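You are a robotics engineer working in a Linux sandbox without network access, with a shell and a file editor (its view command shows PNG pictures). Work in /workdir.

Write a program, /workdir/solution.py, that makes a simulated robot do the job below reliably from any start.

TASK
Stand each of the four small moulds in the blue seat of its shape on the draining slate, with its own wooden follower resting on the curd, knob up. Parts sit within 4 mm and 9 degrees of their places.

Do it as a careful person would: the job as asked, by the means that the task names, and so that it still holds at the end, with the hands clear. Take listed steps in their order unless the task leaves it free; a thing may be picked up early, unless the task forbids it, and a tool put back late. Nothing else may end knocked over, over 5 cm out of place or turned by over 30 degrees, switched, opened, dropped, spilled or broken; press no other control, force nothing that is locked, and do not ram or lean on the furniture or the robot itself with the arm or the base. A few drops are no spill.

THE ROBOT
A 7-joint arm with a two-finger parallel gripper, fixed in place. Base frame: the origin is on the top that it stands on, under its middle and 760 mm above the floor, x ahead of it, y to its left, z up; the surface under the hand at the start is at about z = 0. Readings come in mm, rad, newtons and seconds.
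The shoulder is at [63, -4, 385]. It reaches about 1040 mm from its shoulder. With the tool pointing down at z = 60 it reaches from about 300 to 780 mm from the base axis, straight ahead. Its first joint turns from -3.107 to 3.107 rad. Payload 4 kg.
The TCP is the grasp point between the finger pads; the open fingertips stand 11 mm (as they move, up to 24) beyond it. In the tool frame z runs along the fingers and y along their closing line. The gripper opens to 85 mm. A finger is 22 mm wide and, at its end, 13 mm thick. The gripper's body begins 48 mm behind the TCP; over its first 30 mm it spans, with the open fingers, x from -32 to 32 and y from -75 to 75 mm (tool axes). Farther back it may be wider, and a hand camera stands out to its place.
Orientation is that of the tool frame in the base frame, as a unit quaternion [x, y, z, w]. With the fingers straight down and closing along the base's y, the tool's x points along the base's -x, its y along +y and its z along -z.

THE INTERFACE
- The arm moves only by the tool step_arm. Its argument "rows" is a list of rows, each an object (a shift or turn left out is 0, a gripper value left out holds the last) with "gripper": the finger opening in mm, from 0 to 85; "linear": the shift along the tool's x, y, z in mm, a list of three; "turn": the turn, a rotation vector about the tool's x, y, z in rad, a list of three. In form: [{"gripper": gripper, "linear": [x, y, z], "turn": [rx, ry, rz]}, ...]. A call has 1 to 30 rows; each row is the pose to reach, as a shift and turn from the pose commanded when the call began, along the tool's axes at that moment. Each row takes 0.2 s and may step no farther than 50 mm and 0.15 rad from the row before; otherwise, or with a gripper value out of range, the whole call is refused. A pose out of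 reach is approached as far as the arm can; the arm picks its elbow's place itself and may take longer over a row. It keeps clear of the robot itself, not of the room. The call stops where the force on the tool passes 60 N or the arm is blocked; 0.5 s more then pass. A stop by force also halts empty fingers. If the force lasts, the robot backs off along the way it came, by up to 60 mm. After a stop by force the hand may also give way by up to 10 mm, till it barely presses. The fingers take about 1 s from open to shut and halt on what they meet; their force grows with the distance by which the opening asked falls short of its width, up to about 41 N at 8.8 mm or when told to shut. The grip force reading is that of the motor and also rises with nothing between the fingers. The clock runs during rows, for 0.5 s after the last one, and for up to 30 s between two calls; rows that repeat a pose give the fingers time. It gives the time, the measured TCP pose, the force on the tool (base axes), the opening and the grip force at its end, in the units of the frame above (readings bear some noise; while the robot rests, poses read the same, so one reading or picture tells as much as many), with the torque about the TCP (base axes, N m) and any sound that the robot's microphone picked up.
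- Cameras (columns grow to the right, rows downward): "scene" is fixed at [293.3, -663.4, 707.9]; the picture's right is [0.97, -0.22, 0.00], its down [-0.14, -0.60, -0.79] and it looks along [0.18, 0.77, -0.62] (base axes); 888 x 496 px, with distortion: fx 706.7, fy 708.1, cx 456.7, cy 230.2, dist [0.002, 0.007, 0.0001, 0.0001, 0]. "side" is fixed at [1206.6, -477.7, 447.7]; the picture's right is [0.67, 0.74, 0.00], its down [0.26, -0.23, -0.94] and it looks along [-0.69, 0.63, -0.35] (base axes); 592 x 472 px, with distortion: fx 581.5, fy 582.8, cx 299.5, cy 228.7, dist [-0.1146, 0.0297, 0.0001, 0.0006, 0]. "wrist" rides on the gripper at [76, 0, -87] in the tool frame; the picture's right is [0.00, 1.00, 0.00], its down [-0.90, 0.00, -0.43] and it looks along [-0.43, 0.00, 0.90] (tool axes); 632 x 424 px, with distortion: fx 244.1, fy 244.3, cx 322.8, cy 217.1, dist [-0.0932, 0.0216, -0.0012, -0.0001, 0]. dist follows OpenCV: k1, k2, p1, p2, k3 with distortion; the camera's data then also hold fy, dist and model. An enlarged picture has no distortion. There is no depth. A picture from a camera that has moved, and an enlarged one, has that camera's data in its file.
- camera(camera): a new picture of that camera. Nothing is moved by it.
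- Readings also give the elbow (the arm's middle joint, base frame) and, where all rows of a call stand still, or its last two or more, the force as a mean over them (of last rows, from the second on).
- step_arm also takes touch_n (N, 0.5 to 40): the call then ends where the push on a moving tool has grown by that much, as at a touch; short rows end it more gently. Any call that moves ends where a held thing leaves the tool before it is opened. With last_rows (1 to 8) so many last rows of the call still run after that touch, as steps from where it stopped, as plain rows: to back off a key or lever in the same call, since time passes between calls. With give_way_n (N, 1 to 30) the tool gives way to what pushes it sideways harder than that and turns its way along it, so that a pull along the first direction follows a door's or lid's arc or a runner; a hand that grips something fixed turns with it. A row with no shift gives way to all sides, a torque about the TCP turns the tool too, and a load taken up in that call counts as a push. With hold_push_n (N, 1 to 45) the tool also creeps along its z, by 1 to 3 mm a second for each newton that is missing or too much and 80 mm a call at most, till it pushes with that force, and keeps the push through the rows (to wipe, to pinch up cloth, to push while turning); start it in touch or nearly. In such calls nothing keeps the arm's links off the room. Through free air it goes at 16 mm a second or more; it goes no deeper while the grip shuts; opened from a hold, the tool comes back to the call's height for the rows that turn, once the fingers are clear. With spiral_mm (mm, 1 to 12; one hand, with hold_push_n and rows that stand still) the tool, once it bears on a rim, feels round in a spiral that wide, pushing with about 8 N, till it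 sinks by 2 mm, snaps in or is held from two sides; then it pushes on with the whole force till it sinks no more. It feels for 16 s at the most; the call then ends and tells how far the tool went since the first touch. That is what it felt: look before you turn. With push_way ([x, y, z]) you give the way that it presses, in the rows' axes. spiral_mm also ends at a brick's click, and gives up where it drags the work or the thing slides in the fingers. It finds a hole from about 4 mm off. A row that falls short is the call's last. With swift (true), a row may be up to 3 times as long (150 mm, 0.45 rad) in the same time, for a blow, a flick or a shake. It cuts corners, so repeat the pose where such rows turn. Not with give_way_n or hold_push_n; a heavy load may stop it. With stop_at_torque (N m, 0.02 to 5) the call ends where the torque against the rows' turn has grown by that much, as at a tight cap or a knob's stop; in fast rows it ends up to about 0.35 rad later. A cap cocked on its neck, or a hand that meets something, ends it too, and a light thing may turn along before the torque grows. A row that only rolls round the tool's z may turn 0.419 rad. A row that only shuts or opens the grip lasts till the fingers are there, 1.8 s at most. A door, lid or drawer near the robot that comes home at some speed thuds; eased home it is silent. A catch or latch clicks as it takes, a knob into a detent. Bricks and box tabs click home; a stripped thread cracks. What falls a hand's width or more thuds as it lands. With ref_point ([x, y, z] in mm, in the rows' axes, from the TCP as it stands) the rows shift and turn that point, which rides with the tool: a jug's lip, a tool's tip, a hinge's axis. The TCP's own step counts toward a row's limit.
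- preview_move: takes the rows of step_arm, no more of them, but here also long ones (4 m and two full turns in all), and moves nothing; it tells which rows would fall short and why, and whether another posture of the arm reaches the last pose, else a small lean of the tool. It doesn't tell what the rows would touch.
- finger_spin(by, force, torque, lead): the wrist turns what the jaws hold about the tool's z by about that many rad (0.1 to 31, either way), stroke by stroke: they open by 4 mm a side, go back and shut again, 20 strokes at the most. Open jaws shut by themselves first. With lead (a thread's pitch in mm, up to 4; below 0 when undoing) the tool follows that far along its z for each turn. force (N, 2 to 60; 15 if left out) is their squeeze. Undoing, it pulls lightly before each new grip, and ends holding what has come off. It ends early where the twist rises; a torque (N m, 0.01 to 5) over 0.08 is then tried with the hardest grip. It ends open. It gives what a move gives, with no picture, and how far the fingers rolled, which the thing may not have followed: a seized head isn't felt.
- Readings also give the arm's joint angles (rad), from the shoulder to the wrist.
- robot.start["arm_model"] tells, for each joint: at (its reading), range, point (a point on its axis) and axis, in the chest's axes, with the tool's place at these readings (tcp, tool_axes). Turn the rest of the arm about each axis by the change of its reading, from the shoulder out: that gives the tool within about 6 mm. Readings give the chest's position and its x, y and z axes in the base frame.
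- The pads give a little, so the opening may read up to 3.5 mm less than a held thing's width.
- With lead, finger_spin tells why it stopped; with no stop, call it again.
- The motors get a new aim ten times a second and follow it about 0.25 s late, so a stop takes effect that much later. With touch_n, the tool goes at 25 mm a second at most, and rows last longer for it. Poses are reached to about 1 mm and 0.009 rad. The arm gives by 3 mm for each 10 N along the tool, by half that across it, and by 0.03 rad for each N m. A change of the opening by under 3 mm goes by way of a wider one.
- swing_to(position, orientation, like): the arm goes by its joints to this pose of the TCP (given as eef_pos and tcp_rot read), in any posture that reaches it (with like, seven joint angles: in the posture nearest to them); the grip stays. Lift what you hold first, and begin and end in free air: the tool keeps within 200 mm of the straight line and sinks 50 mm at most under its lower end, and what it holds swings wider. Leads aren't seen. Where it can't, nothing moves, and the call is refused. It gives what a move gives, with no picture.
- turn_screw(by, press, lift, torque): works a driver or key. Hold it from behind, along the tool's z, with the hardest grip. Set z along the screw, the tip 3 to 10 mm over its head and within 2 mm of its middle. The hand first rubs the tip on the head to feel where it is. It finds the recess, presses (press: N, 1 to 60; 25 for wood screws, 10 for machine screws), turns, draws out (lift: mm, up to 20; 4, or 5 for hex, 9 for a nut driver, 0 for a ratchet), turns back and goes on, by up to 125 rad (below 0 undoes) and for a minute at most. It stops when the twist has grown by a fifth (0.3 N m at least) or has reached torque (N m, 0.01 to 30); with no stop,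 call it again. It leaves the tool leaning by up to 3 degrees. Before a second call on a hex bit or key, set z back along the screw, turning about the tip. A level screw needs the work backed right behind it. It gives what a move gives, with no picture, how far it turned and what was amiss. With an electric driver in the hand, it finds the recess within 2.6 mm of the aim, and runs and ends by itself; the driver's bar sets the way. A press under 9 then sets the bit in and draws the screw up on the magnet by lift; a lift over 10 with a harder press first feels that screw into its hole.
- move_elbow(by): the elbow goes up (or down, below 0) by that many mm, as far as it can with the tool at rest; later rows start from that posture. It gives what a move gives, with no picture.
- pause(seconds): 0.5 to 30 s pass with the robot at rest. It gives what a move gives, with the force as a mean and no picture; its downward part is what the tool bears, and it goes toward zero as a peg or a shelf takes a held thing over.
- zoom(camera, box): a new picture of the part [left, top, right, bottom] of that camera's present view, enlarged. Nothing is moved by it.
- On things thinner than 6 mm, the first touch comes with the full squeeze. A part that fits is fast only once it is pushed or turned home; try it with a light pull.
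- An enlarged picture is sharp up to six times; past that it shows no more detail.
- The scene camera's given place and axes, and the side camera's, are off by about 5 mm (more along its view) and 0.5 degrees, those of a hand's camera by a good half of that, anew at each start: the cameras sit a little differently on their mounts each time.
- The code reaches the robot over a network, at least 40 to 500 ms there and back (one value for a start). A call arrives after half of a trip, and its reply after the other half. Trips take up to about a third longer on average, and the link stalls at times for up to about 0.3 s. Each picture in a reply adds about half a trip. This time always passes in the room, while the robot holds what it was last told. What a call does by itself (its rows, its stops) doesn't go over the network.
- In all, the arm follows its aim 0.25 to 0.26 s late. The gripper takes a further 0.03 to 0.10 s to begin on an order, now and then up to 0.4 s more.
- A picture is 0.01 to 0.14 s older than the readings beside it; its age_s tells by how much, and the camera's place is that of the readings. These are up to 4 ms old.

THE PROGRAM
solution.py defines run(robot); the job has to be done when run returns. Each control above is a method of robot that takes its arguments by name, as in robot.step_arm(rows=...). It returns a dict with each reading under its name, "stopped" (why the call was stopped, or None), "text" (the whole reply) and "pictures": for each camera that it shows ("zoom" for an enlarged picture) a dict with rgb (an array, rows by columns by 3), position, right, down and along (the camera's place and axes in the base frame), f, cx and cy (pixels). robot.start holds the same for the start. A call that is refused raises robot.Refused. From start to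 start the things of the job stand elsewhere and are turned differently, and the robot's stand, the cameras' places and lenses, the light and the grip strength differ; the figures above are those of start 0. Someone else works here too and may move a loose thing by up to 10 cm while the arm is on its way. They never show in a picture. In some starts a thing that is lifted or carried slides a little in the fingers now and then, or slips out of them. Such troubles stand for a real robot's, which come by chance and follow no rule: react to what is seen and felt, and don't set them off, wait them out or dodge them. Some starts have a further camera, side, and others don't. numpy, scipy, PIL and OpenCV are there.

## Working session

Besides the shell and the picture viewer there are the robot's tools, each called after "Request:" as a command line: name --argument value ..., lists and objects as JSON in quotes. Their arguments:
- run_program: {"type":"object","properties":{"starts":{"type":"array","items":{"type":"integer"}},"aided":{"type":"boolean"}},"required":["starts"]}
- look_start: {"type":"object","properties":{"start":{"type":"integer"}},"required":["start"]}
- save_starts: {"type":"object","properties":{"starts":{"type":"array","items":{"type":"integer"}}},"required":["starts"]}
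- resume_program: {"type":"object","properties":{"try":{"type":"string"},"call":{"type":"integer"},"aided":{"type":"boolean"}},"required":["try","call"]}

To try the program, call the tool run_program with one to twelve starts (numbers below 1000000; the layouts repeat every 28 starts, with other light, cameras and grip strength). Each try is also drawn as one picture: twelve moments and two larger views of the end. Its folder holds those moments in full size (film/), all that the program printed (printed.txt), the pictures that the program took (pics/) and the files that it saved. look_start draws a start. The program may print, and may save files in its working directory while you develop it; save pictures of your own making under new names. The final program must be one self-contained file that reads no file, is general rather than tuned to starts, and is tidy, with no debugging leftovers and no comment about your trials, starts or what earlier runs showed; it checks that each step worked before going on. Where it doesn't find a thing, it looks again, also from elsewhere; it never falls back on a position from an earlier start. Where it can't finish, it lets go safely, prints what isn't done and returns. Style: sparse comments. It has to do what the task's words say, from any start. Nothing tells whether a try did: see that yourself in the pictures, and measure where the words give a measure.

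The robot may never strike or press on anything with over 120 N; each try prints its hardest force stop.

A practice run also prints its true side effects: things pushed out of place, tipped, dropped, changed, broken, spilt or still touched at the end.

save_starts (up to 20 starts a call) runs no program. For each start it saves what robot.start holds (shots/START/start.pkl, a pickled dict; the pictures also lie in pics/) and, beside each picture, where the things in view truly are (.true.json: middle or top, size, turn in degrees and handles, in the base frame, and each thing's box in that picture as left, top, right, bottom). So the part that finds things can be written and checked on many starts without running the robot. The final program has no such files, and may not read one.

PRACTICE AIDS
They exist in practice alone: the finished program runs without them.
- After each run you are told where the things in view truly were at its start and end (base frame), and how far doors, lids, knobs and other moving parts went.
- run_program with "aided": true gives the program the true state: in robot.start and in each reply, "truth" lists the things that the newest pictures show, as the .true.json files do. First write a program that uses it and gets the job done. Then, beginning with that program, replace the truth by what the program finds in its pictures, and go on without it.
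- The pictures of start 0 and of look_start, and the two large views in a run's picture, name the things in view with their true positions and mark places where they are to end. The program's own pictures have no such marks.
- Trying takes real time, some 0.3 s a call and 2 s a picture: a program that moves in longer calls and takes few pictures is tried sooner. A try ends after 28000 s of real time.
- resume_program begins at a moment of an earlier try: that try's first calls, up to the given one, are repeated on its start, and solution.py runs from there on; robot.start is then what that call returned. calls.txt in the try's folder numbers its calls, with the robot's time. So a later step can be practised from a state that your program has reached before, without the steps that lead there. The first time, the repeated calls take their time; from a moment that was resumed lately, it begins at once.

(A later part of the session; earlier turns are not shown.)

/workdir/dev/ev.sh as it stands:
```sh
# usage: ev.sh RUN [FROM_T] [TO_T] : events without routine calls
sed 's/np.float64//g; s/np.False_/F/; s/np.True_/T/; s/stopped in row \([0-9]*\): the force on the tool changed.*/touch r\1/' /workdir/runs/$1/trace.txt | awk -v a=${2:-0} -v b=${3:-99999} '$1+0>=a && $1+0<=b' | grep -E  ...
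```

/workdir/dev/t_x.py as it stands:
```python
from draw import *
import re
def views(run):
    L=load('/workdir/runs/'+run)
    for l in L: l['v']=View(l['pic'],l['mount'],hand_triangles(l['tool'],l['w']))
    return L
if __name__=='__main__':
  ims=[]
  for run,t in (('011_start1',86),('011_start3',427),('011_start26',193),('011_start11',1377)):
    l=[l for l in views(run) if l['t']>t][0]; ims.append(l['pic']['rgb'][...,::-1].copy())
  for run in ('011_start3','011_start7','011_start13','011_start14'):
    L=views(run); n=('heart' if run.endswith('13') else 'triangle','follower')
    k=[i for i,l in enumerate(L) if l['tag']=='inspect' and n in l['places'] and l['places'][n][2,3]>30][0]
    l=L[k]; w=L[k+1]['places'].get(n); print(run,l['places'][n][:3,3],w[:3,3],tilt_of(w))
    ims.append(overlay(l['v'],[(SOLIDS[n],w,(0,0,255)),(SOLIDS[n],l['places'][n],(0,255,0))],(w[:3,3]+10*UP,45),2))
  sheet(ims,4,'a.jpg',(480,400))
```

```bash
cd /workdir && cat src/5_job.py
```

```text
# The job

CARRYING_HEIGHT = MOULD_TOP + 8


class Setback(Exception):
    """A step went wrong; the job goes on from what is seen next."""


class Job:
    def __init__(self, robot):
        self.arm, self.bench = Arm(robot), Bench()
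        self.scores = {}
        self.doubted = set()
        self.setbacks = Counter()
        self.held = self.grasp = self.in_hand = self.boxed_in = None

    # Moving and looking

    def riding_points(self, opening):
        points = hand_points(round(opening))
        if self.held:
            points = np.concatenate([points, apply(self.in_hand, SOLIDS[self.held].vertices)])
        return points

    def go(self, goal):
        """Through free air to the goal, over whatever stands in the way."""
        arm, bench = self.arm, self.bench
        if arm.wound_up() and not self.held:
            self.unwind()
        for _ in range(2):
            start, end = arm.here(), polar(goal)
            if self.held:
                bend, _ = bench.route(self.held, start, end)
                points = self.riding_points(arm.opening)
                hang = max(tool[2, 3] - apply(tool, points)[:, 2].min() for tool in (arm.aim, goal))
                height = max(bench.passing_height(start, end, bend, points, self.held), bench.table + CARRYING_HEIGHT + hang)
                stopped = arm.travel(goal, height, 30, bend)
            else:
                height = max(bench.passing_height(start, end, STRAIGHT, hand_points(85), None), bench.table + 120)
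                stopped = arm.travel(goal, height, opening=85)
            self.check_hold()
            if not stopped:
                return
            self.unwind()
        raise Setback(f'the arm did not get there ({stopped})')

    def unwind(self):
        radius, angle, _, twist, lean, roll = self.arm.here()
        self.arm.rise(260 - self.arm.aim[2, 3])
        self.check_hold()
        if not self.held:
            lean, roll = 0.2, 0.0
        self.arm.swing(from_polar(np.clip(radius, 480, 600), angle, 260, np.clip(twist, -2, 2), lean, roll))
        self.check_hold()

    def view(self, point=None, radius=None, screens=()):
        picture = self.arm.photograph() if point is None else self.arm.zoom(point, radius)
        screens = [hand_triangles(self.arm.tool, self.arm.opening), *screens]
        return View(picture, self.arm.mount_error, np.concatenate(screens))

    def overview(self, point, distance=380.0, twist=0.0):
        """The tool pose that has the camera over the point, or as near to that as the arm goes with ease."""
        options = []
        for lean, slant, turned in product((0.35, 0.5, 0.2, 0.65), np.arange(-0.6, 0.3, 0.15), (0, 0.8, -0.8, 1.6, -1.6)):
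            tool = self.arm.viewpoint(point, distance, bearing(point) + twist + turned, lean, slant)
            if 330 < stretch(tool) < 685 and polar(tool)[0] > 200 and abs(polar(tool)[3]) < 2.3:
                options.append((abs(lean - 0.35) + 2 * abs(slant) + 0.3 * abs(turned), tool))
        if not options:
            raise Setback('no viewpoint is in reach')
        return min(options, key=first)[1]

    def survey_from(self, tool):
        if self.arm.wound_up() or self.arm.travel(tool, 260, opening=85):
            self.unwind()
            self.arm.travel(tool, 260, opening=85)

    # Finding things

    def find_slate(self):
        """Looks round for the blue seats, then measures them and the camera's mounting from several sides."""
        facing = bearing(self.arm.aim[:3, 3])
        angles = sorted(np.arange(-2.4, 2.5, 0.6), key=lambda a: abs(a - facing) + 0.5 * abs(a))
        for radius, angle in product((480, 360, 560), angles):
            self.survey_from(from_polar(radius, angle, 400, 0, 0.35))
            score, slate = find_slate(self.view())
            if score < 0.25:
                continue
            self.survey_from(self.overview(slate[:3, 3], 330))
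            views = [self.view(slate[:3, 3], 180)]
            score, slate = find_slate(views[0])
            if score < 0.3:
                continue
            centre = slate[:3, 3] + 20 * UP
            for distance, twist, lean, slant in ((290, 1.57, 0.3, 0.1), (290, -1.57, 0.3, 0.1), (330, -1.57, 0, 0.6)):
                self.survey_from(self.arm.viewpoint(centre, distance, bearing(centre) + twist, lean, slant))
                views.append(self.view(centre, 130))
            slate, mount_error = calibrate(views, slate)
            if np.median([agreement(view, SEATS, slate) for view in views]) > 0.5:
                self.bench.move_slate(upright(*slate[:3, 3], yaw_of(slate)))
                self.arm.mount_error = mount_error
                return True
        return False

    def missing(self):
        return [name for name in SOLIDS if name not in self.bench.places]

    def record(self, name, where, score=1.0):
        self.bench.note(name, where)
        self.scores[name] = score
        self.doubted.discard(name)

    def forget(self, name, doubt=False):
        self.bench.places.pop(name, None)
        if doubt:
            self.doubted.add(name)

    def spot_missing(self, view):
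        """Records the parts that stand on the table in the picture; of two readings of a thing the better holds."""
        bench = self.bench
        for kind in sorted({kind for _, kind in set(self.missing()) - self.doubted}):
            for score, name, where in spot(view, kind, bench.table):
                rivals = [other for other, place in bench.places.items() if other == name or apart(place, where) < 30]
                clear = SLATE.distance(bench.slate, where[None, :3, 3] + 12 * UP) > 10
                if clear and name not in self.doubted and all(score > self.scores[other] for other in rivals):
                    for other in rivals:
                        del bench.places[other], bench.last_seen[other]
                    self.record(name, where, score)

    def examine(self, name, point, leniency):
        """Looks at the point from three sides for the part, however it may lie."""
        bench = self.bench
        place = np.r_[point[:2], bench.table]
        tool, views = self.overview(place + 30 * UP), []
        for aside in ((0, 130), (-140, 0), (0, -130)):
            self.survey_from(shifted(tool, turn(tool_angles(tool)[0] * UP)[:, :2] @ aside))
            views.append(self.view(place + 30 * UP, 100, bench.screens(place, name)))
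        if apart(bench.home(name), upright(*place, 0)) < 30 and self.inspect(name, views):
            return
        floors = (15, 50) if bench.room(place, name) < 70 else (15,)
        score, where = max((locate(views, name, place + floor * UP, bench.overlap) for floor in floors), key=first)
        if score > LOCATED[name[1]] - leniency:
            if tilt_of(where) < 4:
                height = bench.table if where[2, 3] < bench.table + 4 else where[2, 3]
                where = upright(*where[:2, 3], height, yaw_of(where))
            self.record(name, where)

    def suspects(self, view, name, tried):
        """Spots in the picture that no known part accounts for, the likeliest for this part first."""
        bench = self.bench
        known = [bench.middle(other) for other in bench.places if other[1] == name[1]] + tried
        points = [p for p in blobs(view, name[1]) if all(norm((p - other)[:2]) > 25 for other in known)]
        return [p for _, p in sorted(((norm(p - bench.middle(name)) + 15 * k, p) for k, p in enumerate(points)), key=first)]

    def search(self, twist, leniency):
        """Looks over the table, the likeliest places first, till every part is found."""
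        bench = self.bench
        points = [from_polar(radius, angle, bench.table + 20, 0, 0)[:3, 3]
                  for radius in (290, 510, 730) for angle in np.arange(-2.6, 2.6, 220 / radius)]
        points += [np.r_[bench.middle(name)[:2], bench.table + 20] for name in self.missing() if name in bench.last_seen]
        tried = {name: [] for name in SOLIDS}
        for _ in range(14):
            lost = [name for name in self.missing() if name in bench.last_seen]
            if not self.missing():
                break
            middle = bench.middle(lost[0]) if lost else np.mean([bench.slate, *bench.places.values()], 0)[:3, 3]
            point = points.pop(np.argmin([norm(p - middle) for p in points]))
            points = [p for p in points if norm(p - point) > 60]
            self.survey_from(self.overview(point, twist=twist))
            view = self.view(point, 200)
            self.spot_missing(view)
            for name in lost:
                for suspect in self.suspects(view, name, tried[name])[:2]:
                    if name not in bench.places and len(tried[name]) < 6:
                        tried[name].append(suspect)
                        self.examine(name, suspect, leniency)
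        if bench.places and not bench.open_side:
            bench.open_side = np.sign((inverse(bench.slate) @ np.mean(list(bench.places.values()), 0))[1, 3])

    def remeasure(self, view, name):
        """Finds a known part again near its place, or forgets it."""
        solid, before = SOLIDS[name], self.bench.places[name]
        if self.bench.on_table(name):
            score, seen, where = identify(view, name[1], before[:3, 3], 12)
            found = seen == name and score > SIGHTED[name[1]]
        else:
            where = track(view, solid, before, 5)
            found = agreement(view, solid, where) > SIGHTED[name[1]] - 0.1
        if found:
            self.record(name, where)
        else:
            self.forget(name, doubt=self.setbacks[name] > 0 or not self.bench.on_table(name))

    def review(self, name, radius):
        """Measures the part and its neighbours anew, and tells how far it has moved."""
        bench, before = self.bench, self.bench.places[name]
        point = bench.middle(name)
        view = self.view(point, radius, () if bench.on_table(name) else bench.screens(point, name))
        for other, where in list(bench.places.items()):
            if other == name or bench.on_table(other) and view.shows(apply(where, SOLIDS[other].vertices)).mean() > 0.9:
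                self.remeasure(view, other)
        self.spot_missing(view)
        if name not in bench.places:
            raise Setback('it is not where it was')
        alike = [bench.places[name] @ upright(0, 0, 0, yaw) for yaw in symmetries(name)]
        self.record(name, min(alike, key=lambda where: norm(turn_between(where, before))))
        corners = SOLIDS[name].vertices
        return norm(apply(bench.places[name], corners) - apply(before, corners), axis=1).max()

    # Handling a part

    def holding(self):
        return self.arm.reading['finger_force'] > 8 and abs(self.arm.opening - self.grasp.width) < 7

    def check_hold(self):
        if self.held and not self.holding():
            name, self.held = self.held, None
            self.bench.last_seen[name] = self.arm.tool @ self.in_hand
            self.forget(name, doubt=True)
            self.arm.rise(70)
            raise Setback('it slipped out of the fingers')

    def pick(self, name, grasp):
        arm, bench = self.arm, self.bench
        opening = min(grasp.width + GAPE, 85)
        self.go(backed(bench.places[name] @ grasp.tool, 100))
        if self.review(name, 110) > 7:
            raise Setback('it has been moved')
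        stopped = arm.line(backed(bench.places[name] @ grasp.tool, 55), 15, opening=opening)
        if self.review(name, 45) > 4:
            raise Setback('it has been moved')
        tool = bench.places[name] @ grasp.tool
        if bench.crowding(name, grasp, bench.places[name]) == np.inf:
            raise Setback('there is no room for the fingers')
        self.grasp = grasp
        stopped = stopped or arm.line(backed(tool, 45)) or arm.line(tool, touch_n=4)
        if not stopped:
            arm.grip(grasp.width - 12)
        if stopped or not self.holding():
            arm.grip(opening)
            arm.line(backed(arm.aim, 70), 30)
            self.forget(name, doubt=True)
            raise Setback('the fingers did not get hold of it')
        self.held, self.in_hand = name, inverse(arm.tool) @ bench.places[name]

    def measure_hold(self, reach):
        tool = self.arm.tool
        view = self.view(apply(tool @ self.in_hand, SOLIDS[self.held].middle), 41 + reach)
        self.in_hand = inverse(tool) @ holding_pose(view, self.held, tool, tool @ self.in_hand, reach)

    def measure_home(self, name, aside):
        """Measures the seat or the mould that is to take the held part; tells whether it is still there."""
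        bench, mould = self.bench, (name[0], 'mould')
        held = apply(self.arm.tool @ self.in_hand, SOLIDS[name].triangles)
        if name == mould:
            seat = bench.home(name)[:3, 3]
            view = self.view(seat, 90, [held, *bench.screens(seat, name)])
            slate = track(view, SEATS, bench.slate, 8, (10, 10, 0.05, 0.02, 0.02, 0.3))
            found = agreement(view, SEATS, slate) > 0.1
            if found:
                bench.move_slate(slate)
        else:
            view = self.view(bench.middle(mould), 50, [held])
            where = track(view, SOLIDS[mould], bench.places[mould], 5 if aside else 0)
            found = agreement(view, SOLIDS[mould], where) > 0.25
            if found:
                self.record(mould, where)
        return found

    def lower(self, target, above, below):
        """Lowers the held part till it bears, and tells how far it then stands above the target."""
        hand = inverse(self.in_hand)
        self.arm.line(shifted(target, above * UP) @ hand, 15)
        self.check_hold()
        self.arm.line(shifted(target, -below * UP) @ hand, touch_n=8)
        self.check_hold()
        return (self.arm.tool @ self.in_hand)[2, 3] - target[2, 3]

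    def release(self):
        name, self.held = self.held, None
        self.record(name, self.arm.tool @ self.in_hand)
        self.arm.grip(self.grasp.width + 9)
        self.arm.line(backed(self.arm.aim, 35), 15)
        self.arm.line(backed(self.arm.aim, 60), 30, opening=85)

    def set_down(self, name, target):
        """Puts the held part down loose; where it comes to rest is left to the next search."""
        self.go(shifted(target, 22 * UP) @ inverse(self.in_hand))
        self.lower(target, 16, 12)
        self.release()
        self.forget(name, doubt=tilt_of(target) > FALLS_UPRIGHT[name[1]])

    def insert(self, name, target):
        """Puts the held part home. If it does not go in, both are measured again from where more of them shows."""
        arm, bench, lip = self.arm, self.bench, LIP[name[1]]
        within = inverse(bench.home(name)) @ target
        for aside, reach in ((0, 4), (50, 4), (35, 9)):
            back = -aside * level(tool_angles(target @ self.grasp.tool)[0])
            lookout = shifted(target, back + (lip + 18) * UP) @ inverse(self.in_hand)
            while aside and bench.clearance(apply(lookout, self.riding_points(arm.opening)), name) < 12:
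                lookout = shifted(lookout, 4 * UP)
            self.go(lookout)
            self.measure_hold(reach)
            if not self.measure_home(name, aside):
                continue
            target = bench.home(name) @ within
            if stretch(shifted(target, (lip + 18) * UP) @ inverse(self.in_hand)) > FULL_STRETCH:
                break
            if aside:
                self.go(shifted(target, (lip + 12) * UP) @ inverse(self.in_hand))
            if self.lower(target, lip + 6, 7) < lip / 2:
                self.release()
                return
            arm.rise(20)
        raise Setback('it does not go in')

    def inspect(self, name, views):
        """Tells whether the pictures show the part in its home, and records it if they do."""
        scores, rivals, fits = zip(*(seating(view, name, self.bench.home(name)) for view in views))
        where = fits[np.argmax(scores)]
        seated = np.mean(scores) > max(SEATED[name[1]], np.mean(rivals) - 0.055) and self.bench.at_home(name, where)
        if seated:
            self.record(name, where)
        return seated

    def confirm(self, name, views):
        """Makes sure that the part is in its home, with a closer look if the pictures leave a doubt."""
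        if not (views and self.inspect(name, views)):
            self.forget(name, doubt=True)
            self.examine(name, self.bench.home(name)[:3, 3], 0)
        if not self.bench.done(name):
            raise Setback('it does not sit right')

    def move(self, name, plan):
        bench, source = self.bench, self.bench.places[name]
        try:
            self.pick(name, plan.grasp)
        except Setback:
            bench.shunned.append(source @ plan.grasp.tool)
            raise
        if apart(plan.target, bench.home(name)) > 5:
            return self.set_down(name, plan.target)
        try:
            self.insert(name, plan.target)
        except Setback:
            if self.held:
                retreat = bench.aside(name, [plan.grasp])
                self.set_down(name, retreat.target if retreat.grasp else bench.places[name])
                if name[1] == 'mould':
                    self.find_slate()
                else:
                    self.confirm((name[0], 'mould'), [])
            raise
        self.confirm(name, [self.view(bench.middle(name), 50, bench.screens(bench.middle(name), name))])

    def choose(self):
        """The next part and its move: first what lies astray, then the moulds, and of those the easiest."""
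        bench, options = self.bench, []
        for name in self.undone():
            if name not in bench.places or self.setbacks[name] >= 8:
                continue
            rank = 100 * (bench.on_table(name) and name != self.boxed_in) + 15 * (name[1] == 'follower')
            mover, plan = name, bench.next_move(name)
            if not plan.grasp and (bench.due(name) or not bench.on_table(name)):
                mover, plan = bench.making_room(name)
                rank += 40
            if plan.grasp:
                ends = (polar(where @ plan.grasp.tool) for where in (bench.places[mover], plan.target))
                rank += 3 * self.setbacks[name] + plan.cost + bench.route(mover, *ends)[1] / 25
                options.append((rank, name, mover, plan))
        _, name, mover, plan = min(options, key=first, default=(0, None, None, None))
        if mover != name:
            self.boxed_in = name
            self.report(name, 'there is no room for the fingers')
        return mover, plan

    def look_over(self):
        """Measures all that has been put home once more from two sides; tells whether it still sits right."""
        bench = self.bench
        centre = bench.slate[:3, 3] + 50 * UP
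        tool = self.overview(centre, 300, wrap(2 * (yaw_of(bench.slate) - bearing(centre)) + np.pi) / 2)
        placed = {name: [] for name in SOLIDS if bench.done(name)}
        for side in (-1, 1):
            self.survey_from(shifted(tool, side * 60 * tool[:3, 1]))
            for name, views in placed.items():
                views.append(self.view(bench.middle(name), 50, bench.screens(bench.middle(name), name)))
        for name, views in placed.items():
            try:
                self.confirm(name, views)
            except Setback as setback:
                self.report(name, setback)
        return all(bench.done(name) for name in placed)

    def undone(self):
        return [name for name in SOLIDS if not self.bench.done(name)]

    def report(self, name, setback):
        self.setbacks[name] += 1
        print(f'{" ".join(name)}: {setback}')

    def work(self):
        arm = self.arm
        arm.rise(360 - arm.aim[2, 3])
        arm.swing(from_polar(480, bearing(arm.aim[:3, 3]), 400, 0, 0.35))
        if not self.find_slate():
            raise Setback('the slate was not found')
        sought, rounds = set(), 2
        for _ in range(45):
            if set(self.missing()) - sought:
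                self.search(twist=0.0, leniency=0.0)
                self.search(twist=1.0, leniency=0.09)
            sought = set(self.missing())
            name, plan = self.choose()
            if name:
                try:
                    self.move(name, plan)
                except Setback as setback:
                    self.report(name, setback)
                    self.let_go()
            elif self.look_over():
                sought, rounds = set(), rounds - 1
                if not self.missing() or not rounds:
                    return

    def let_go(self):
        """Sets down what the fingers still hold, right where they are."""
        if self.held:
            name, drop = self.held, apply(self.arm.tool @ self.in_hand, SOLIDS[self.held].vertices)[:, 2].min()
            self.arm.line(shifted(self.arm.aim, (self.bench.table - drop - 8) * UP), touch_n=8)
            self.release()
            self.forget(name, doubt=True)


def run(robot):
    job = Job(robot)
    try:
        job.work()
    except (Setback, robot.Refused) as reason:
        print(f'Stopped: {reason}')
    job.let_go()
    job.arm.rise(260 - job.arm.aim[2, 3])
    left = job.undone()
    print('Not done: ' + ', '.join(' '.join(name) for name in left) if left else 'All moulds and followers are in place.')
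```

```bash
cd /workdir && sh dev/ev.sh 016_start25 | tail -22; cat dev/t_seat.py | head -60; cat dev/spy.py; cat dev/drops.py; ls runs/ | tail -12; ls runs/016_start25
```

```text
2598.2 locate > (('heart', 'follower'), [557.0, 330.0, 16.0], '0.59', 'err [0.1, -0.2, 0.4] yaw 0.6 tilt 114.7/115 age 0', 'cpu 1839')
2598.2 move < (('heart', 'follower'), 'cost 18.6', [604.07, 0.6, 25.23, -0.07, 0.0, -0.0], [599.43, 0.6, 30.97, -0.08, 0.19, -0.0], 48.5, 'tilt 115>126')
2646.7 lower > -6.2
2651.0 forget > (('heart', 'follower'), T)
2663.9 locate > (('heart', 'follower'), [558.0, 331.0, 16.0], '0.57', 'err [-0.3, 0.2, 0.4] yaw -1.3 tilt 115.3/115 age 0', 'cpu 1881')
2663.9 move < (('heart', 'follower'), 'cost 18.0', [602.76, 0.6, 27.46, -0.08, 0.19, 0.01], [600.1, 0.6, 28.19, -0.08, 0.0, -0.0], 48.5, 'tilt 115>104')
2711.5 lower > -1.2
2715.6 forget > (('heart', 'follower'), T)
2728.2 locate > (('heart', 'follower'), [549.0, 324.0, 16.0], '0.54', 'err [0.0, -0.2, 0.6] yaw -2.4 tilt 115.5/115 age 0', 'cpu 1927')
2728.2 move < (('heart', 'follower'), 'cost 18.0', [591.14, 0.6, 28.0, -0.08, 0.19, 0.03], [600.13, 0.6, 28.43, -0.08, 0.0, 0.0], 48.5, 'tilt 115>104')
2776.3 lower > -1.2
2780.6 forget > (('heart', 'follower'), T)
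2793.6 locate > (('heart', 'follower'), [549.0, 325.0, 16.0], '0.59', 'err [-0.2, -0.3, -0.0] yaw -1.0 tilt 115.2/115 age 0', 'cpu 1983')
2793.6 move < (('heart', 'follower'), 'cost 18.0', [591.45, 0.6, 27.19, -0.09, 0.19, 0.01], [600.1, 0.6, 28.32, -0.08, 0.0, 0.0], 48.5, 'tilt 115>104')
2841.3 forget > (('heart', 'follower'), True)
2842.7 lower ! Setback('it slipped out of the fingers')
2842.7 move ! Setback('it slipped out of the fingers')
2856.2 locate > (('heart', 'follower'), [497.0, 309.0, 16.0], '0.72', 'err [1.1, 0.3, -2.1] yaw 42.0 tilt 176.3/180 age 0', 'cpu 2032')
2856.2 locate > (('heart', 'follower'), [497.0, 309.0, 51.0], '0.51', 'err [5.3, -0.5, 31.7] yaw 179.5 tilt 14.8/180 age 0', 'cpu 2079')
2856.2 move < (('heart', 'follower'), 'cost 25.2', [546.4, 0.6, 50.93, -0.32, -0.19, 0.02], [597.17, 0.53, 46.38, -1.58, 0.77, 0.0], 48.5, 'tilt 176>122')
2906.7 lower > 1.6
2910.6 forget > (('heart', 'follower'), T)
from t_x import *
import glob
def bench_of(l):
    b=Bench(); b.slate=l['slate']; b.places=dict(l['places']); b.last_seen=dict(l['last']); b.open_side=l['side']; b.footprints=l['feet']; return b
def seat_cases(run):
    L=load('/workdir/runs/'+run); out=[]
    def add(ls,name):
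        l=ls[-1]; b=bench_of(l); t=l['T'].get(' '.join(name)); tm=l['T'].get(name[0]+' mould')
        if not t or not b.due(name): return
        if name[1]=='follower' and (tm['tilt']>2 or tm['centre'][2]>39): return
        home=b.home(name)
        if norm(np.array(t['centre'][:2])-home[:2,3])>25: return
        out.append(dict(run=run,t=l['t'],name=name,ls=ls,home=home,true=t,ok=t['tilt']<3 and t['centre'][2]<(39.5 if name[1]=='mould' else 68.5),tag=l['tag']))
    lo={}
    for i,l in enumerate(L):
        if l['tag']=='move':
            b=bench_of(l); name=min(b.places,key=lambda n:norm(b.middle(n)-l['args'][0])); add([l],name)
        if l['tag'] in('look_over','<dictcomp>'):
            b=bench_of(l); name=min((n for n in b.places if n[1]=='mould'),key=lambda n:norm(b.middle(n)+15*UP-l['args'][0]))
            if name in lo:
                ls=[lo.pop(name),l]; add(ls,name)
                if (name[0],'follower') in b.places: add(ls,(name[0],'follower'))
            else: lo[name]=l
        if l['tag']=='examine' and i>1 and L[i-1]['tag']==L[i-2]['tag']=='examine' and norm(L[i-2]['args'][0]-l['args'][0])==0 and sum(x['tag']=='examine' for x in L[:i+1])%3==0:
            b=bench_of(l)
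            for name in b.last_seen:
                if name not in b.places and apart(b.home(name),upright(*l['args'][0],0))<30: add(L[i-2:i+1],name)
    return out
def case_views(c):
    vs=[]
    for l in c['ls']:
        sc=[apply(w,SOLIDS[n].triangles) for n,w in l['places'].items() if n!=c['name'] and apart(w,c['home'])<100]
        vs.append(View(l['pic'],l['mount'],np.concatenate([hand_triangles(l['tool'],l['w'])]+sc)))
    return vs
if __name__=='__main__':
    C=[]
    for d in sorted(glob.glob('/workdir/runs/01[345]_start*')):
        cs=seat_cases(d.split('/')[-1])
        cs=cs[:16] if '013' in d else [c for c in cs if not c['ok'] or c['tag']=='move']
        for c in cs:
            for l in c['ls']: 
                if 'rgb' in l['pic']: l['pic']['png']=cv2.imencode('.png',l['pic'].pop('rgb'))[1]
        C+=cs
    pickle.dump(C,open('seat.pkl','wb'))
    from collections import Counter
    print(sorted(Counter((c['name'][1],len(c['ls']),c['ok']) for c in C).items()))


import json, pickle, time, traceback
_run = run
def run(robot):
    T={}; log=[]; out=open('trace.txt','w'); state={}
    def say(*a): print('%6.1f'%state.get('t',0),*a,file=out,flush=True)
    globals().update(say=say,STATE=state,TRUTH=T)
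    def note(r):
        state['t']=r.get('t',state.get('t',0))
        for t in r.get('truth') or []: T[t['name']]=dict(t,t=state['t'])
    note(robot.start)
    class Spy:
        def __getattr__(s,n):
            f=getattr(robot,n)
            if n in ('start','Refused'): return f
            def g(**k):
                r=f(**k); note(r); state['n']=state.get('n',0)+1
                if n not in ('zoom','camera','preview_move'):
                    say('   #%d'%state['n'],n,len(k.get('rows',())),{a:b for a,b in k.items() if a not in ('rows','like','position','orientation')} or '',r['eef_pos'],'F',r['force'],'w',r['grip_width'],r['finger_force'],'j',np.round(r['joint angles'],1).tolist(),(r['stopped'] or '')[:70],r.get('sound') or '')
                return r
            return g
    def err(name,w):
        t=T.get(' '.join(name))
        if not t: return ''
        k=SYMMETRY[name[0]]; c=apply(w,SOLIDS[name].middle)
        return 'err %s yaw %.1f tilt %.1f/%s age %.0f'%((c-t['centre']).round(1).tolist(),np.degrees(wrap(k*(yaw_of(w)-np.radians(t['yaw'])))/k),tilt_of(w),t['tilt'],state['t']-t['t'])
    def hook(cls,n,after=None,before=None):
        f=getattr(cls,n) if cls else globals()[n]
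        def g(*a,**k):
            if before: say(n,'<',before(*a,**k))
            try: r=f(*a,**k)
            except Exception as e: say(n,'!',repr(e)); raise
            if after: say(n,'>',after(a[0],r,*a[1:],**k))
            return r
        setattr(cls,n,g) if cls else globals().update({n:g})
    def keep(self,v,*a,**k):
        p=dict(v.picture); p['png']=cv2.imencode('.jpg',p.pop('rgb'),[cv2.IMWRITE_JPEG_QUALITY,98])[1]
        log.append(dict(tag=traceback.extract_stack()[-3].name,t=state['t'],pic=p,tool=self.arm.tool,w=self.arm.opening,T=dict(T),mount=self.arm.mount_error,held=self.held,in_hand=self.in_hand,places=dict(self.bench.places),last=dict(self.bench.last_seen),slate=self.bench.slate,args=a[:2],note=state.get('note'),side=self.bench.open_side,feet=list(self.bench.footprints)))
        state['v']=v
        return '%d #%d %s'%(len(log)-1,state['n'],log[-1]['tag'])
    hook(Job,'view',keep)
    def rec(s,r,n,w,*a):
        who=traceback.extract_stack()[-3].name
        return '%s %s %s %s %s %s'%(who,'-'.join(n),w[:3,3].round(1).tolist(),'%.2f'%agreement(state['v'],SOLIDS[n],w) if who not in ('release',) else '',err(n,w),'DONE' if s.bench.done(n) else '')
    hook(Job,'record',rec)
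    hook(Job,'forget',lambda s,r,n,doubt=False:(n,doubt))
    hook(Job,'move',before=lambda s,n,p:(n,'cost %.1f'%p.cost,polar(s.bench.places[n]@p.grasp.tool).round(2).tolist(),polar(p.target@p.grasp.tool).round(2).tolist(),float(round(p.grasp.width,1)),'tilt %.0f>%.0f'%(tilt_of(s.bench.places[n]),tilt_of(p.target))))
    def pre(s,*a): state['ih']=s.in_hand; return ''
    def post(s,r,*a):
        d=s.in_hand@inverse(state['ih']); c=apply(state['ih'],SOLIDS[s.held].middle)
        return (apply(d,c)-c).round(1).tolist(),np.degrees(turn_between(np.eye(4),d)).round(1).tolist(),'%.2f'%agreement(state['v'],SOLIDS[s.held],s.arm.tool@s.in_hand),err(s.held,s.arm.tool@s.in_hand)
    hook(Job,'measure_hold',post,pre)
    def pre2(s,n,a): state['home']=s.bench.home(n); return ''
    def post2(s,r,n,a):
        h=s.bench.home(n); m=(n[0],'mould')
        return bool(r),(h-state['home'])[:3,3].round(1).tolist(),'%.2f'%np.degrees(wrap(yaw_of(h)-yaw_of(state['home']))),'%.2f'%(agreement(state['v'],SEATS,s.bench.slate) if n==m else agreement(state['v'],SOLIDS[m],s.bench.places[m]))
    hook(Job,'measure_home',post2,pre2)
    hook(Job,'lower',lambda s,r,*a:'%.1f'%r)
    def insp(s,r,n,views):
        t=T.get(' '.join(n),{}); S=state.pop('seat')
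        return '%s %s %s %s | true z %s tilt %s'%('-'.join(n),len(views),bool(r),np.round([x[:2] for x in S],2).tolist(),t.get('centre',[0]*3)[2],t.get('tilt'))
    _seating=seating
    def seat2(*a): r=_seating(*a); state.setdefault('seat',[]).append(r); return r
    globals()['seating']=seat2
    hook(Job,'inspect',insp)
    hook(Job,'unwind',before=lambda s:'')
    hook(None,'locate',lambda v,r,n,p,o:(n,p.round().tolist(),'%.2f'%r[0],err(n,r[1]),'cpu %.0f'%time.process_time()))
    hook(Job,'find_slate',lambda s,r:(s.bench.slate[:3,3].round(1).tolist(),np.degrees(yaw_of(s.bench.slate)).round(1),s.arm.mount_error.round(3).tolist()))
    for n,a,b in EXTRA: hook(Job,n,a,b)
    try: _run(Spy())
    except Exception: traceback.print_exc(file=out); print(traceback.format_exc()[-600:])
    say('TRUTH',json.dumps(T))
    say('end cpu %.0f'%time.process_time()); out.close()
    pickle.dump(log,open('log.pkl','wb'))
EXTRA=[]
_insert=Job.insert
DROPPED=set()
def _sab(self,name,target):
    rng=np.random.default_rng(abs(int(self.arm.robot.start['eef_pos'][0]*1000+self.arm.robot.start['pictures']['wrist']['f']*1e4))+list(SOLIDS).index(name))
    if name in DROPPED or rng.random()>SHARE: return _insert(self,name,target)
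    DROPPED.add(name); b=self.bench; arm=self.arm
    mode=rng.choice(['slate','slate','slate','table','table','part'] if MODES is None else MODES)
    out=b.open_side*b.slate[:3,1]; lip=LIP[name[1]]
    if mode=='slate':
        w=shifted(target,out*rng.uniform(0,55)+b.slate[:3,0]*rng.uniform(-20,20)+(lip+rng.uniform(15,30))*UP); tilt=0
    else:
        others=[n for n in b.places if n!=name and b.on_table(n) and b.beyond_table(b.middle(n))<-25]
        if mode=='part' and others:
            p=b.middle(others[rng.integers(len(others))])+rng.uniform(8,35)*level(rng.uniform(0,7)); tilt=0
        else:
            p=b.free_spots(name)[0]; tilt=rng.uniform(55,65)
        w=pose(target[:3,:3],np.r_[p[:2],b.table+58])
    tool=w@inverse(self.in_hand)
    if tilt:
        heading=bearing(p)+rng.uniform(-2.3,2.3); t0=tool_angles(tool)[1]
        for lean in np.radians([tilt,-tilt]):
            t=pose(tool_rotation(heading,np.clip(t0+lean,-1.2,1.2)),np.r_[p[:2],b.table+(90 if lean>0 else 130)])
            if strain(t)<9: tool=t; break
    self.go(tool)
    say('DROP',name,mode,(arm.tool@self.in_hand)[:3,3].round().tolist(),round(tilt_of(arm.tool@self.in_hand)))
    arm.grip(min(85,self.grasp.width+25)); arm.robot.pause(seconds=0.5)
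    self.check_hold()
Job.insert=_sab
SHARE=0.5; MODES=['slate','slate','table','part']
015_start22
015_start23
015_start6
015_start9
016_start0
016_start1
016_start12
016_start2
016_start24
016_start25
016_start27
016_start5
calls.txt
film
film.png
log.pkl
pics
printed.txt
solution.py
trace.txt
```

```bash
cd /workdir && sh dev/ev.sh 016_start27 | tail -62 | cut -c1-220
```

```text
 617.1 lower > -1.3
 620.7 forget > (('heart', 'follower'), T)
 632.6 locate > (('heart', 'follower'), [491.0, 372.0, 16.0], '0.58', 'err [-1.1, -1.0, 0.8] yaw 72.5 tilt 108.0/109 age 0', 'cpu 366')
 632.6 move < (('heart', 'follower'), 'cost 19.5', [578.78, 0.75, 34.68, -0.26, 0.0, -0.22], [578.29, 0.73, 40.22, -0.21, 0.0, 0.0], 45.1, 'tilt 108>108')
 678.6 lower > -1.0
 682.0 forget > (('heart', 'follower'), T)
 693.8 locate > (('heart', 'follower'), [490.0, 372.0, 16.0], '0.60', 'err [-0.9, -0.5, 1.0] yaw 72.8 tilt 108.3/109 age 0', 'cpu 416')
 693.8 move < (('heart', 'follower'), 'cost 19.3', [578.51, 0.74, 34.64, -0.26, 0.0, -0.22], [578.26, 0.73, 39.87, -0.21, 0.0, 0.0], 45.1, 'tilt 108>109')
 739.6 lower > 0.9
 743.2 forget > (('heart', 'follower'), T)
 754.8 locate > (('heart', 'follower'), [491.0, 375.0, 16.0], '0.59', 'err [-0.5, -0.5, 0.6] yaw 73.5 tilt 108.0/109 age 0', 'cpu 465')
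 754.8 move < (('heart', 'follower'), 'cost 19.8', [580.75, 0.75, 35.01, -0.22, 0.0, -0.23], [578.29, 0.73, 40.82, -0.21, 0.0, 0.0], 45.1, 'tilt 108>108')
 801.1 lower > -1.1
 804.7 forget > (('heart', 'follower'), T)
 816.5 locate > (('heart', 'follower'), [491.0, 374.0, 16.0], '0.58', 'err [-1.0, -0.3, 1.1] yaw 73.2 tilt 108.2/109 age 0', 'cpu 519')
 816.5 move < (('heart', 'follower'), 'cost 19.7', [580.86, 0.75, 35.28, -0.26, 0.0, -0.23], [578.26, 0.73, 40.6, -0.21, 0.0, 0.0], 45.1, 'tilt 108>109')
 862.9 lower > -0.5
 866.3 forget > (('heart', 'follower'), T)
 878.0 locate > (('heart', 'follower'), [491.0, 375.0, 16.0], '0.59', 'err [-0.6, -1.1, 1.0] yaw 71.5 tilt 107.9/109 age 0', 'cpu 575')
 878.0 move < (('heart', 'follower'), 'cost 19.0', [578.69, 0.75, 34.1, -0.24, -0.0, -0.2], [578.3, 0.73, 39.23, -0.21, 0.0, 0.0], 45.1, 'tilt 108>108')
 924.4 lower > -1.3
 928.0 forget > (('heart', 'follower'), T)
 939.8 locate > (('heart', 'follower'), [492.0, 375.0, 16.0], '0.60', 'err [-0.5, -1.1, 0.6] yaw 73.5 tilt 107.9/109 age 0', 'cpu 631')
 939.8 move < (('heart', 'follower'), 'cost 20.1', [579.88, 0.75, 35.33, -0.25, -0.0, -0.23], [578.29, 0.73, 41.27, -0.21, 0.0, 0.0], 45.1, 'tilt 108>108')
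 986.3 lower > -1.2
 989.7 forget > (('heart', 'follower'), T)
1001.8 locate > (('heart', 'follower'), [491.0, 375.0, 16.0], '0.58', 'err [-0.8, -1.2, 0.4] yaw 70.6 tilt 108.2/109 age 0', 'cpu 684')
1001.8 move < (('heart', 'follower'), 'cost 19.2', [580.01, 0.74, 33.96, -0.25, 0.0, -0.2], [578.27, 0.73, 39.6, -0.21, 0.0, 0.0], 45.1, 'tilt 108>109')
1048.1 lower > 3.5
1051.7 forget > (('heart', 'follower'), T)
1063.8 locate > (('heart', 'follower'), [491.0, 376.0, 16.0], '0.57', 'err [-0.7, -0.2, 1.3] yaw 73.7 tilt 108.3/109 age 0', 'cpu 738')
1063.8 move < (('heart', 'follower'), 'cost 19.5', [582.21, 0.75, 35.16, -0.23, 0.0, -0.23], [578.25, 0.73, 40.16, -0.21, 0.0, 0.0], 45.1, 'tilt 108>109')
1109.8 lower > -0.4
1113.4 forget > (('heart', 'follower'), T)
1125.1 locate > (('heart', 'follower'), [489.0, 372.0, 16.0], '0.57', 'err [-0.6, -0.9, 1.1] yaw 72.7 tilt 108.1/109 age 0', 'cpu 792')
1125.1 move < (('heart', 'follower'), 'cost 19.6', [579.95, 0.75, 35.1, -0.26, 0.0, -0.23], [578.27, 0.73, 40.42, -0.21, 0.0, -0.0], 45.1, 'tilt 108>109')
1171.4 lower > -0.6
1174.8 forget > (('heart', 'follower'), T)
1186.6 locate > (('heart', 'follower'), [491.0, 374.0, 16.0], '0.58', 'err [-1.1, -1.1, 1.1] yaw 73.5 tilt 108.1/109 age 0', 'cpu 854')
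1186.6 move < (('heart', 'follower'), 'cost 19.6', [579.48, 0.75, 35.05, -0.26, 0.0, -0.23], [578.27, 0.73, 40.32, -0.21, 0.0, 0.0], 45.1, 'tilt 108>109')
1229.5    #470 step_arm 13  [489.1, 387.7, 96.8] F [0.5, -1.1, 0.4] w 33.4 0.0 j [1.1, 1.0, 0.6, 1.3, -0.6, 0.9, 0.2] stopped in row 9: the held thing left the tool; the commanded pose is  
1229.5 forget > (('heart', 'follower'), True)
1230.8 move ! Setback('it slipped out of the fingers')
1242.3 locate > (('heart', 'follower'), [534.0, 406.0, 16.0], '0.69', 'err [-0.9, 0.0, 1.6] yaw 0.1 tilt 1.8/0 age 0', 'cpu 906')
1242.3 move < (('heart', 'follower'), 'cost 2.0', [625.85, 0.72, 45.03, -1.18, 0.0, 0.0], [565.96, 0.18, 92.64, 1.13, 0.01, 0.0], 18.0, 'tilt 0>1')
1287.9    #487 step_arm 22  [647.0, 200.6, 119.5] F [0.0, -1.6, -0.1] w 6.9 0.0 j [0.6, 1.1, 0.5, 1.2, -0.5, 1.1, 0.9] stopped in row 18: the held thing left the tool; the commanded pose is 
1287.9 forget > (('heart', 'follower'), True)
1289.4 move ! Setback('it slipped out of the fingers')
1301.3 locate > (('heart', 'follower'), [601.0, 298.0, 16.0], '0.70', 'err [-0.9, 0.1, 1.1] yaw -0.8 tilt 2.3/0 age 0', 'cpu 959')
1301.3 move < (('heart', 'follower'), 'cost 1.4', [615.98, 0.53, 45.03, -0.7, 0.0, 0.0], [565.96, 0.18, 92.64, 0.61, 0.01, 0.01], 18.0, 'tilt 0>1')
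1345.9 measure_hold > ([-0.3, 1.1, 0.2], [-0.2, -0.8, -0.0], '0.46', 'err [1.7, -0.6, 1.2] yaw 0.4 tilt 0.3/1 age 0')
1345.9 measure_home > (True, [0.9, 0.3, -0.0], '0.03', '0.68')
1349.8 lower > -0.6
1353.9 inspect > heart-follower 1 True [[0.75, 0.63]] | true z 67.0 tilt 0
1362.3 inspect > heart-mould 2 True [[0.88, 0.74], [0.89, 0.86]] | true z 38.0 tilt 0
1362.3 inspect > heart-follower 2 True [[0.78, 0.53], [0.83, 0.75]] | true z 67.0 tilt 0
1362.3 inspect > round-mould 2 True [[0.9, 0.79], [0.88, 0.92]] | true z 38.0 tilt 0
1362.3 inspect > round-follower 2 True [[0.75, 0.64], [0.78, 0.66]] | true z 67.0 tilt 0
1362.3 inspect > triangle-mould 2 True [[0.94, 0.93], [0.88, 0.84]] | true z 38.0 tilt 0
1362.3 inspect > triangle-follower 2 True [[0.82, 0.72], [0.75, 0.64]] | true z 67.0 tilt 0
1362.3 inspect > square-mould 2 True [[0.91, 0.89], [0.85, 0.79]] | true z 38.0 tilt 0
1362.3 inspect > square-follower 2 True [[0.82, 0.65], [0.7, 0.54]] | true z 67.0 tilt 0
```

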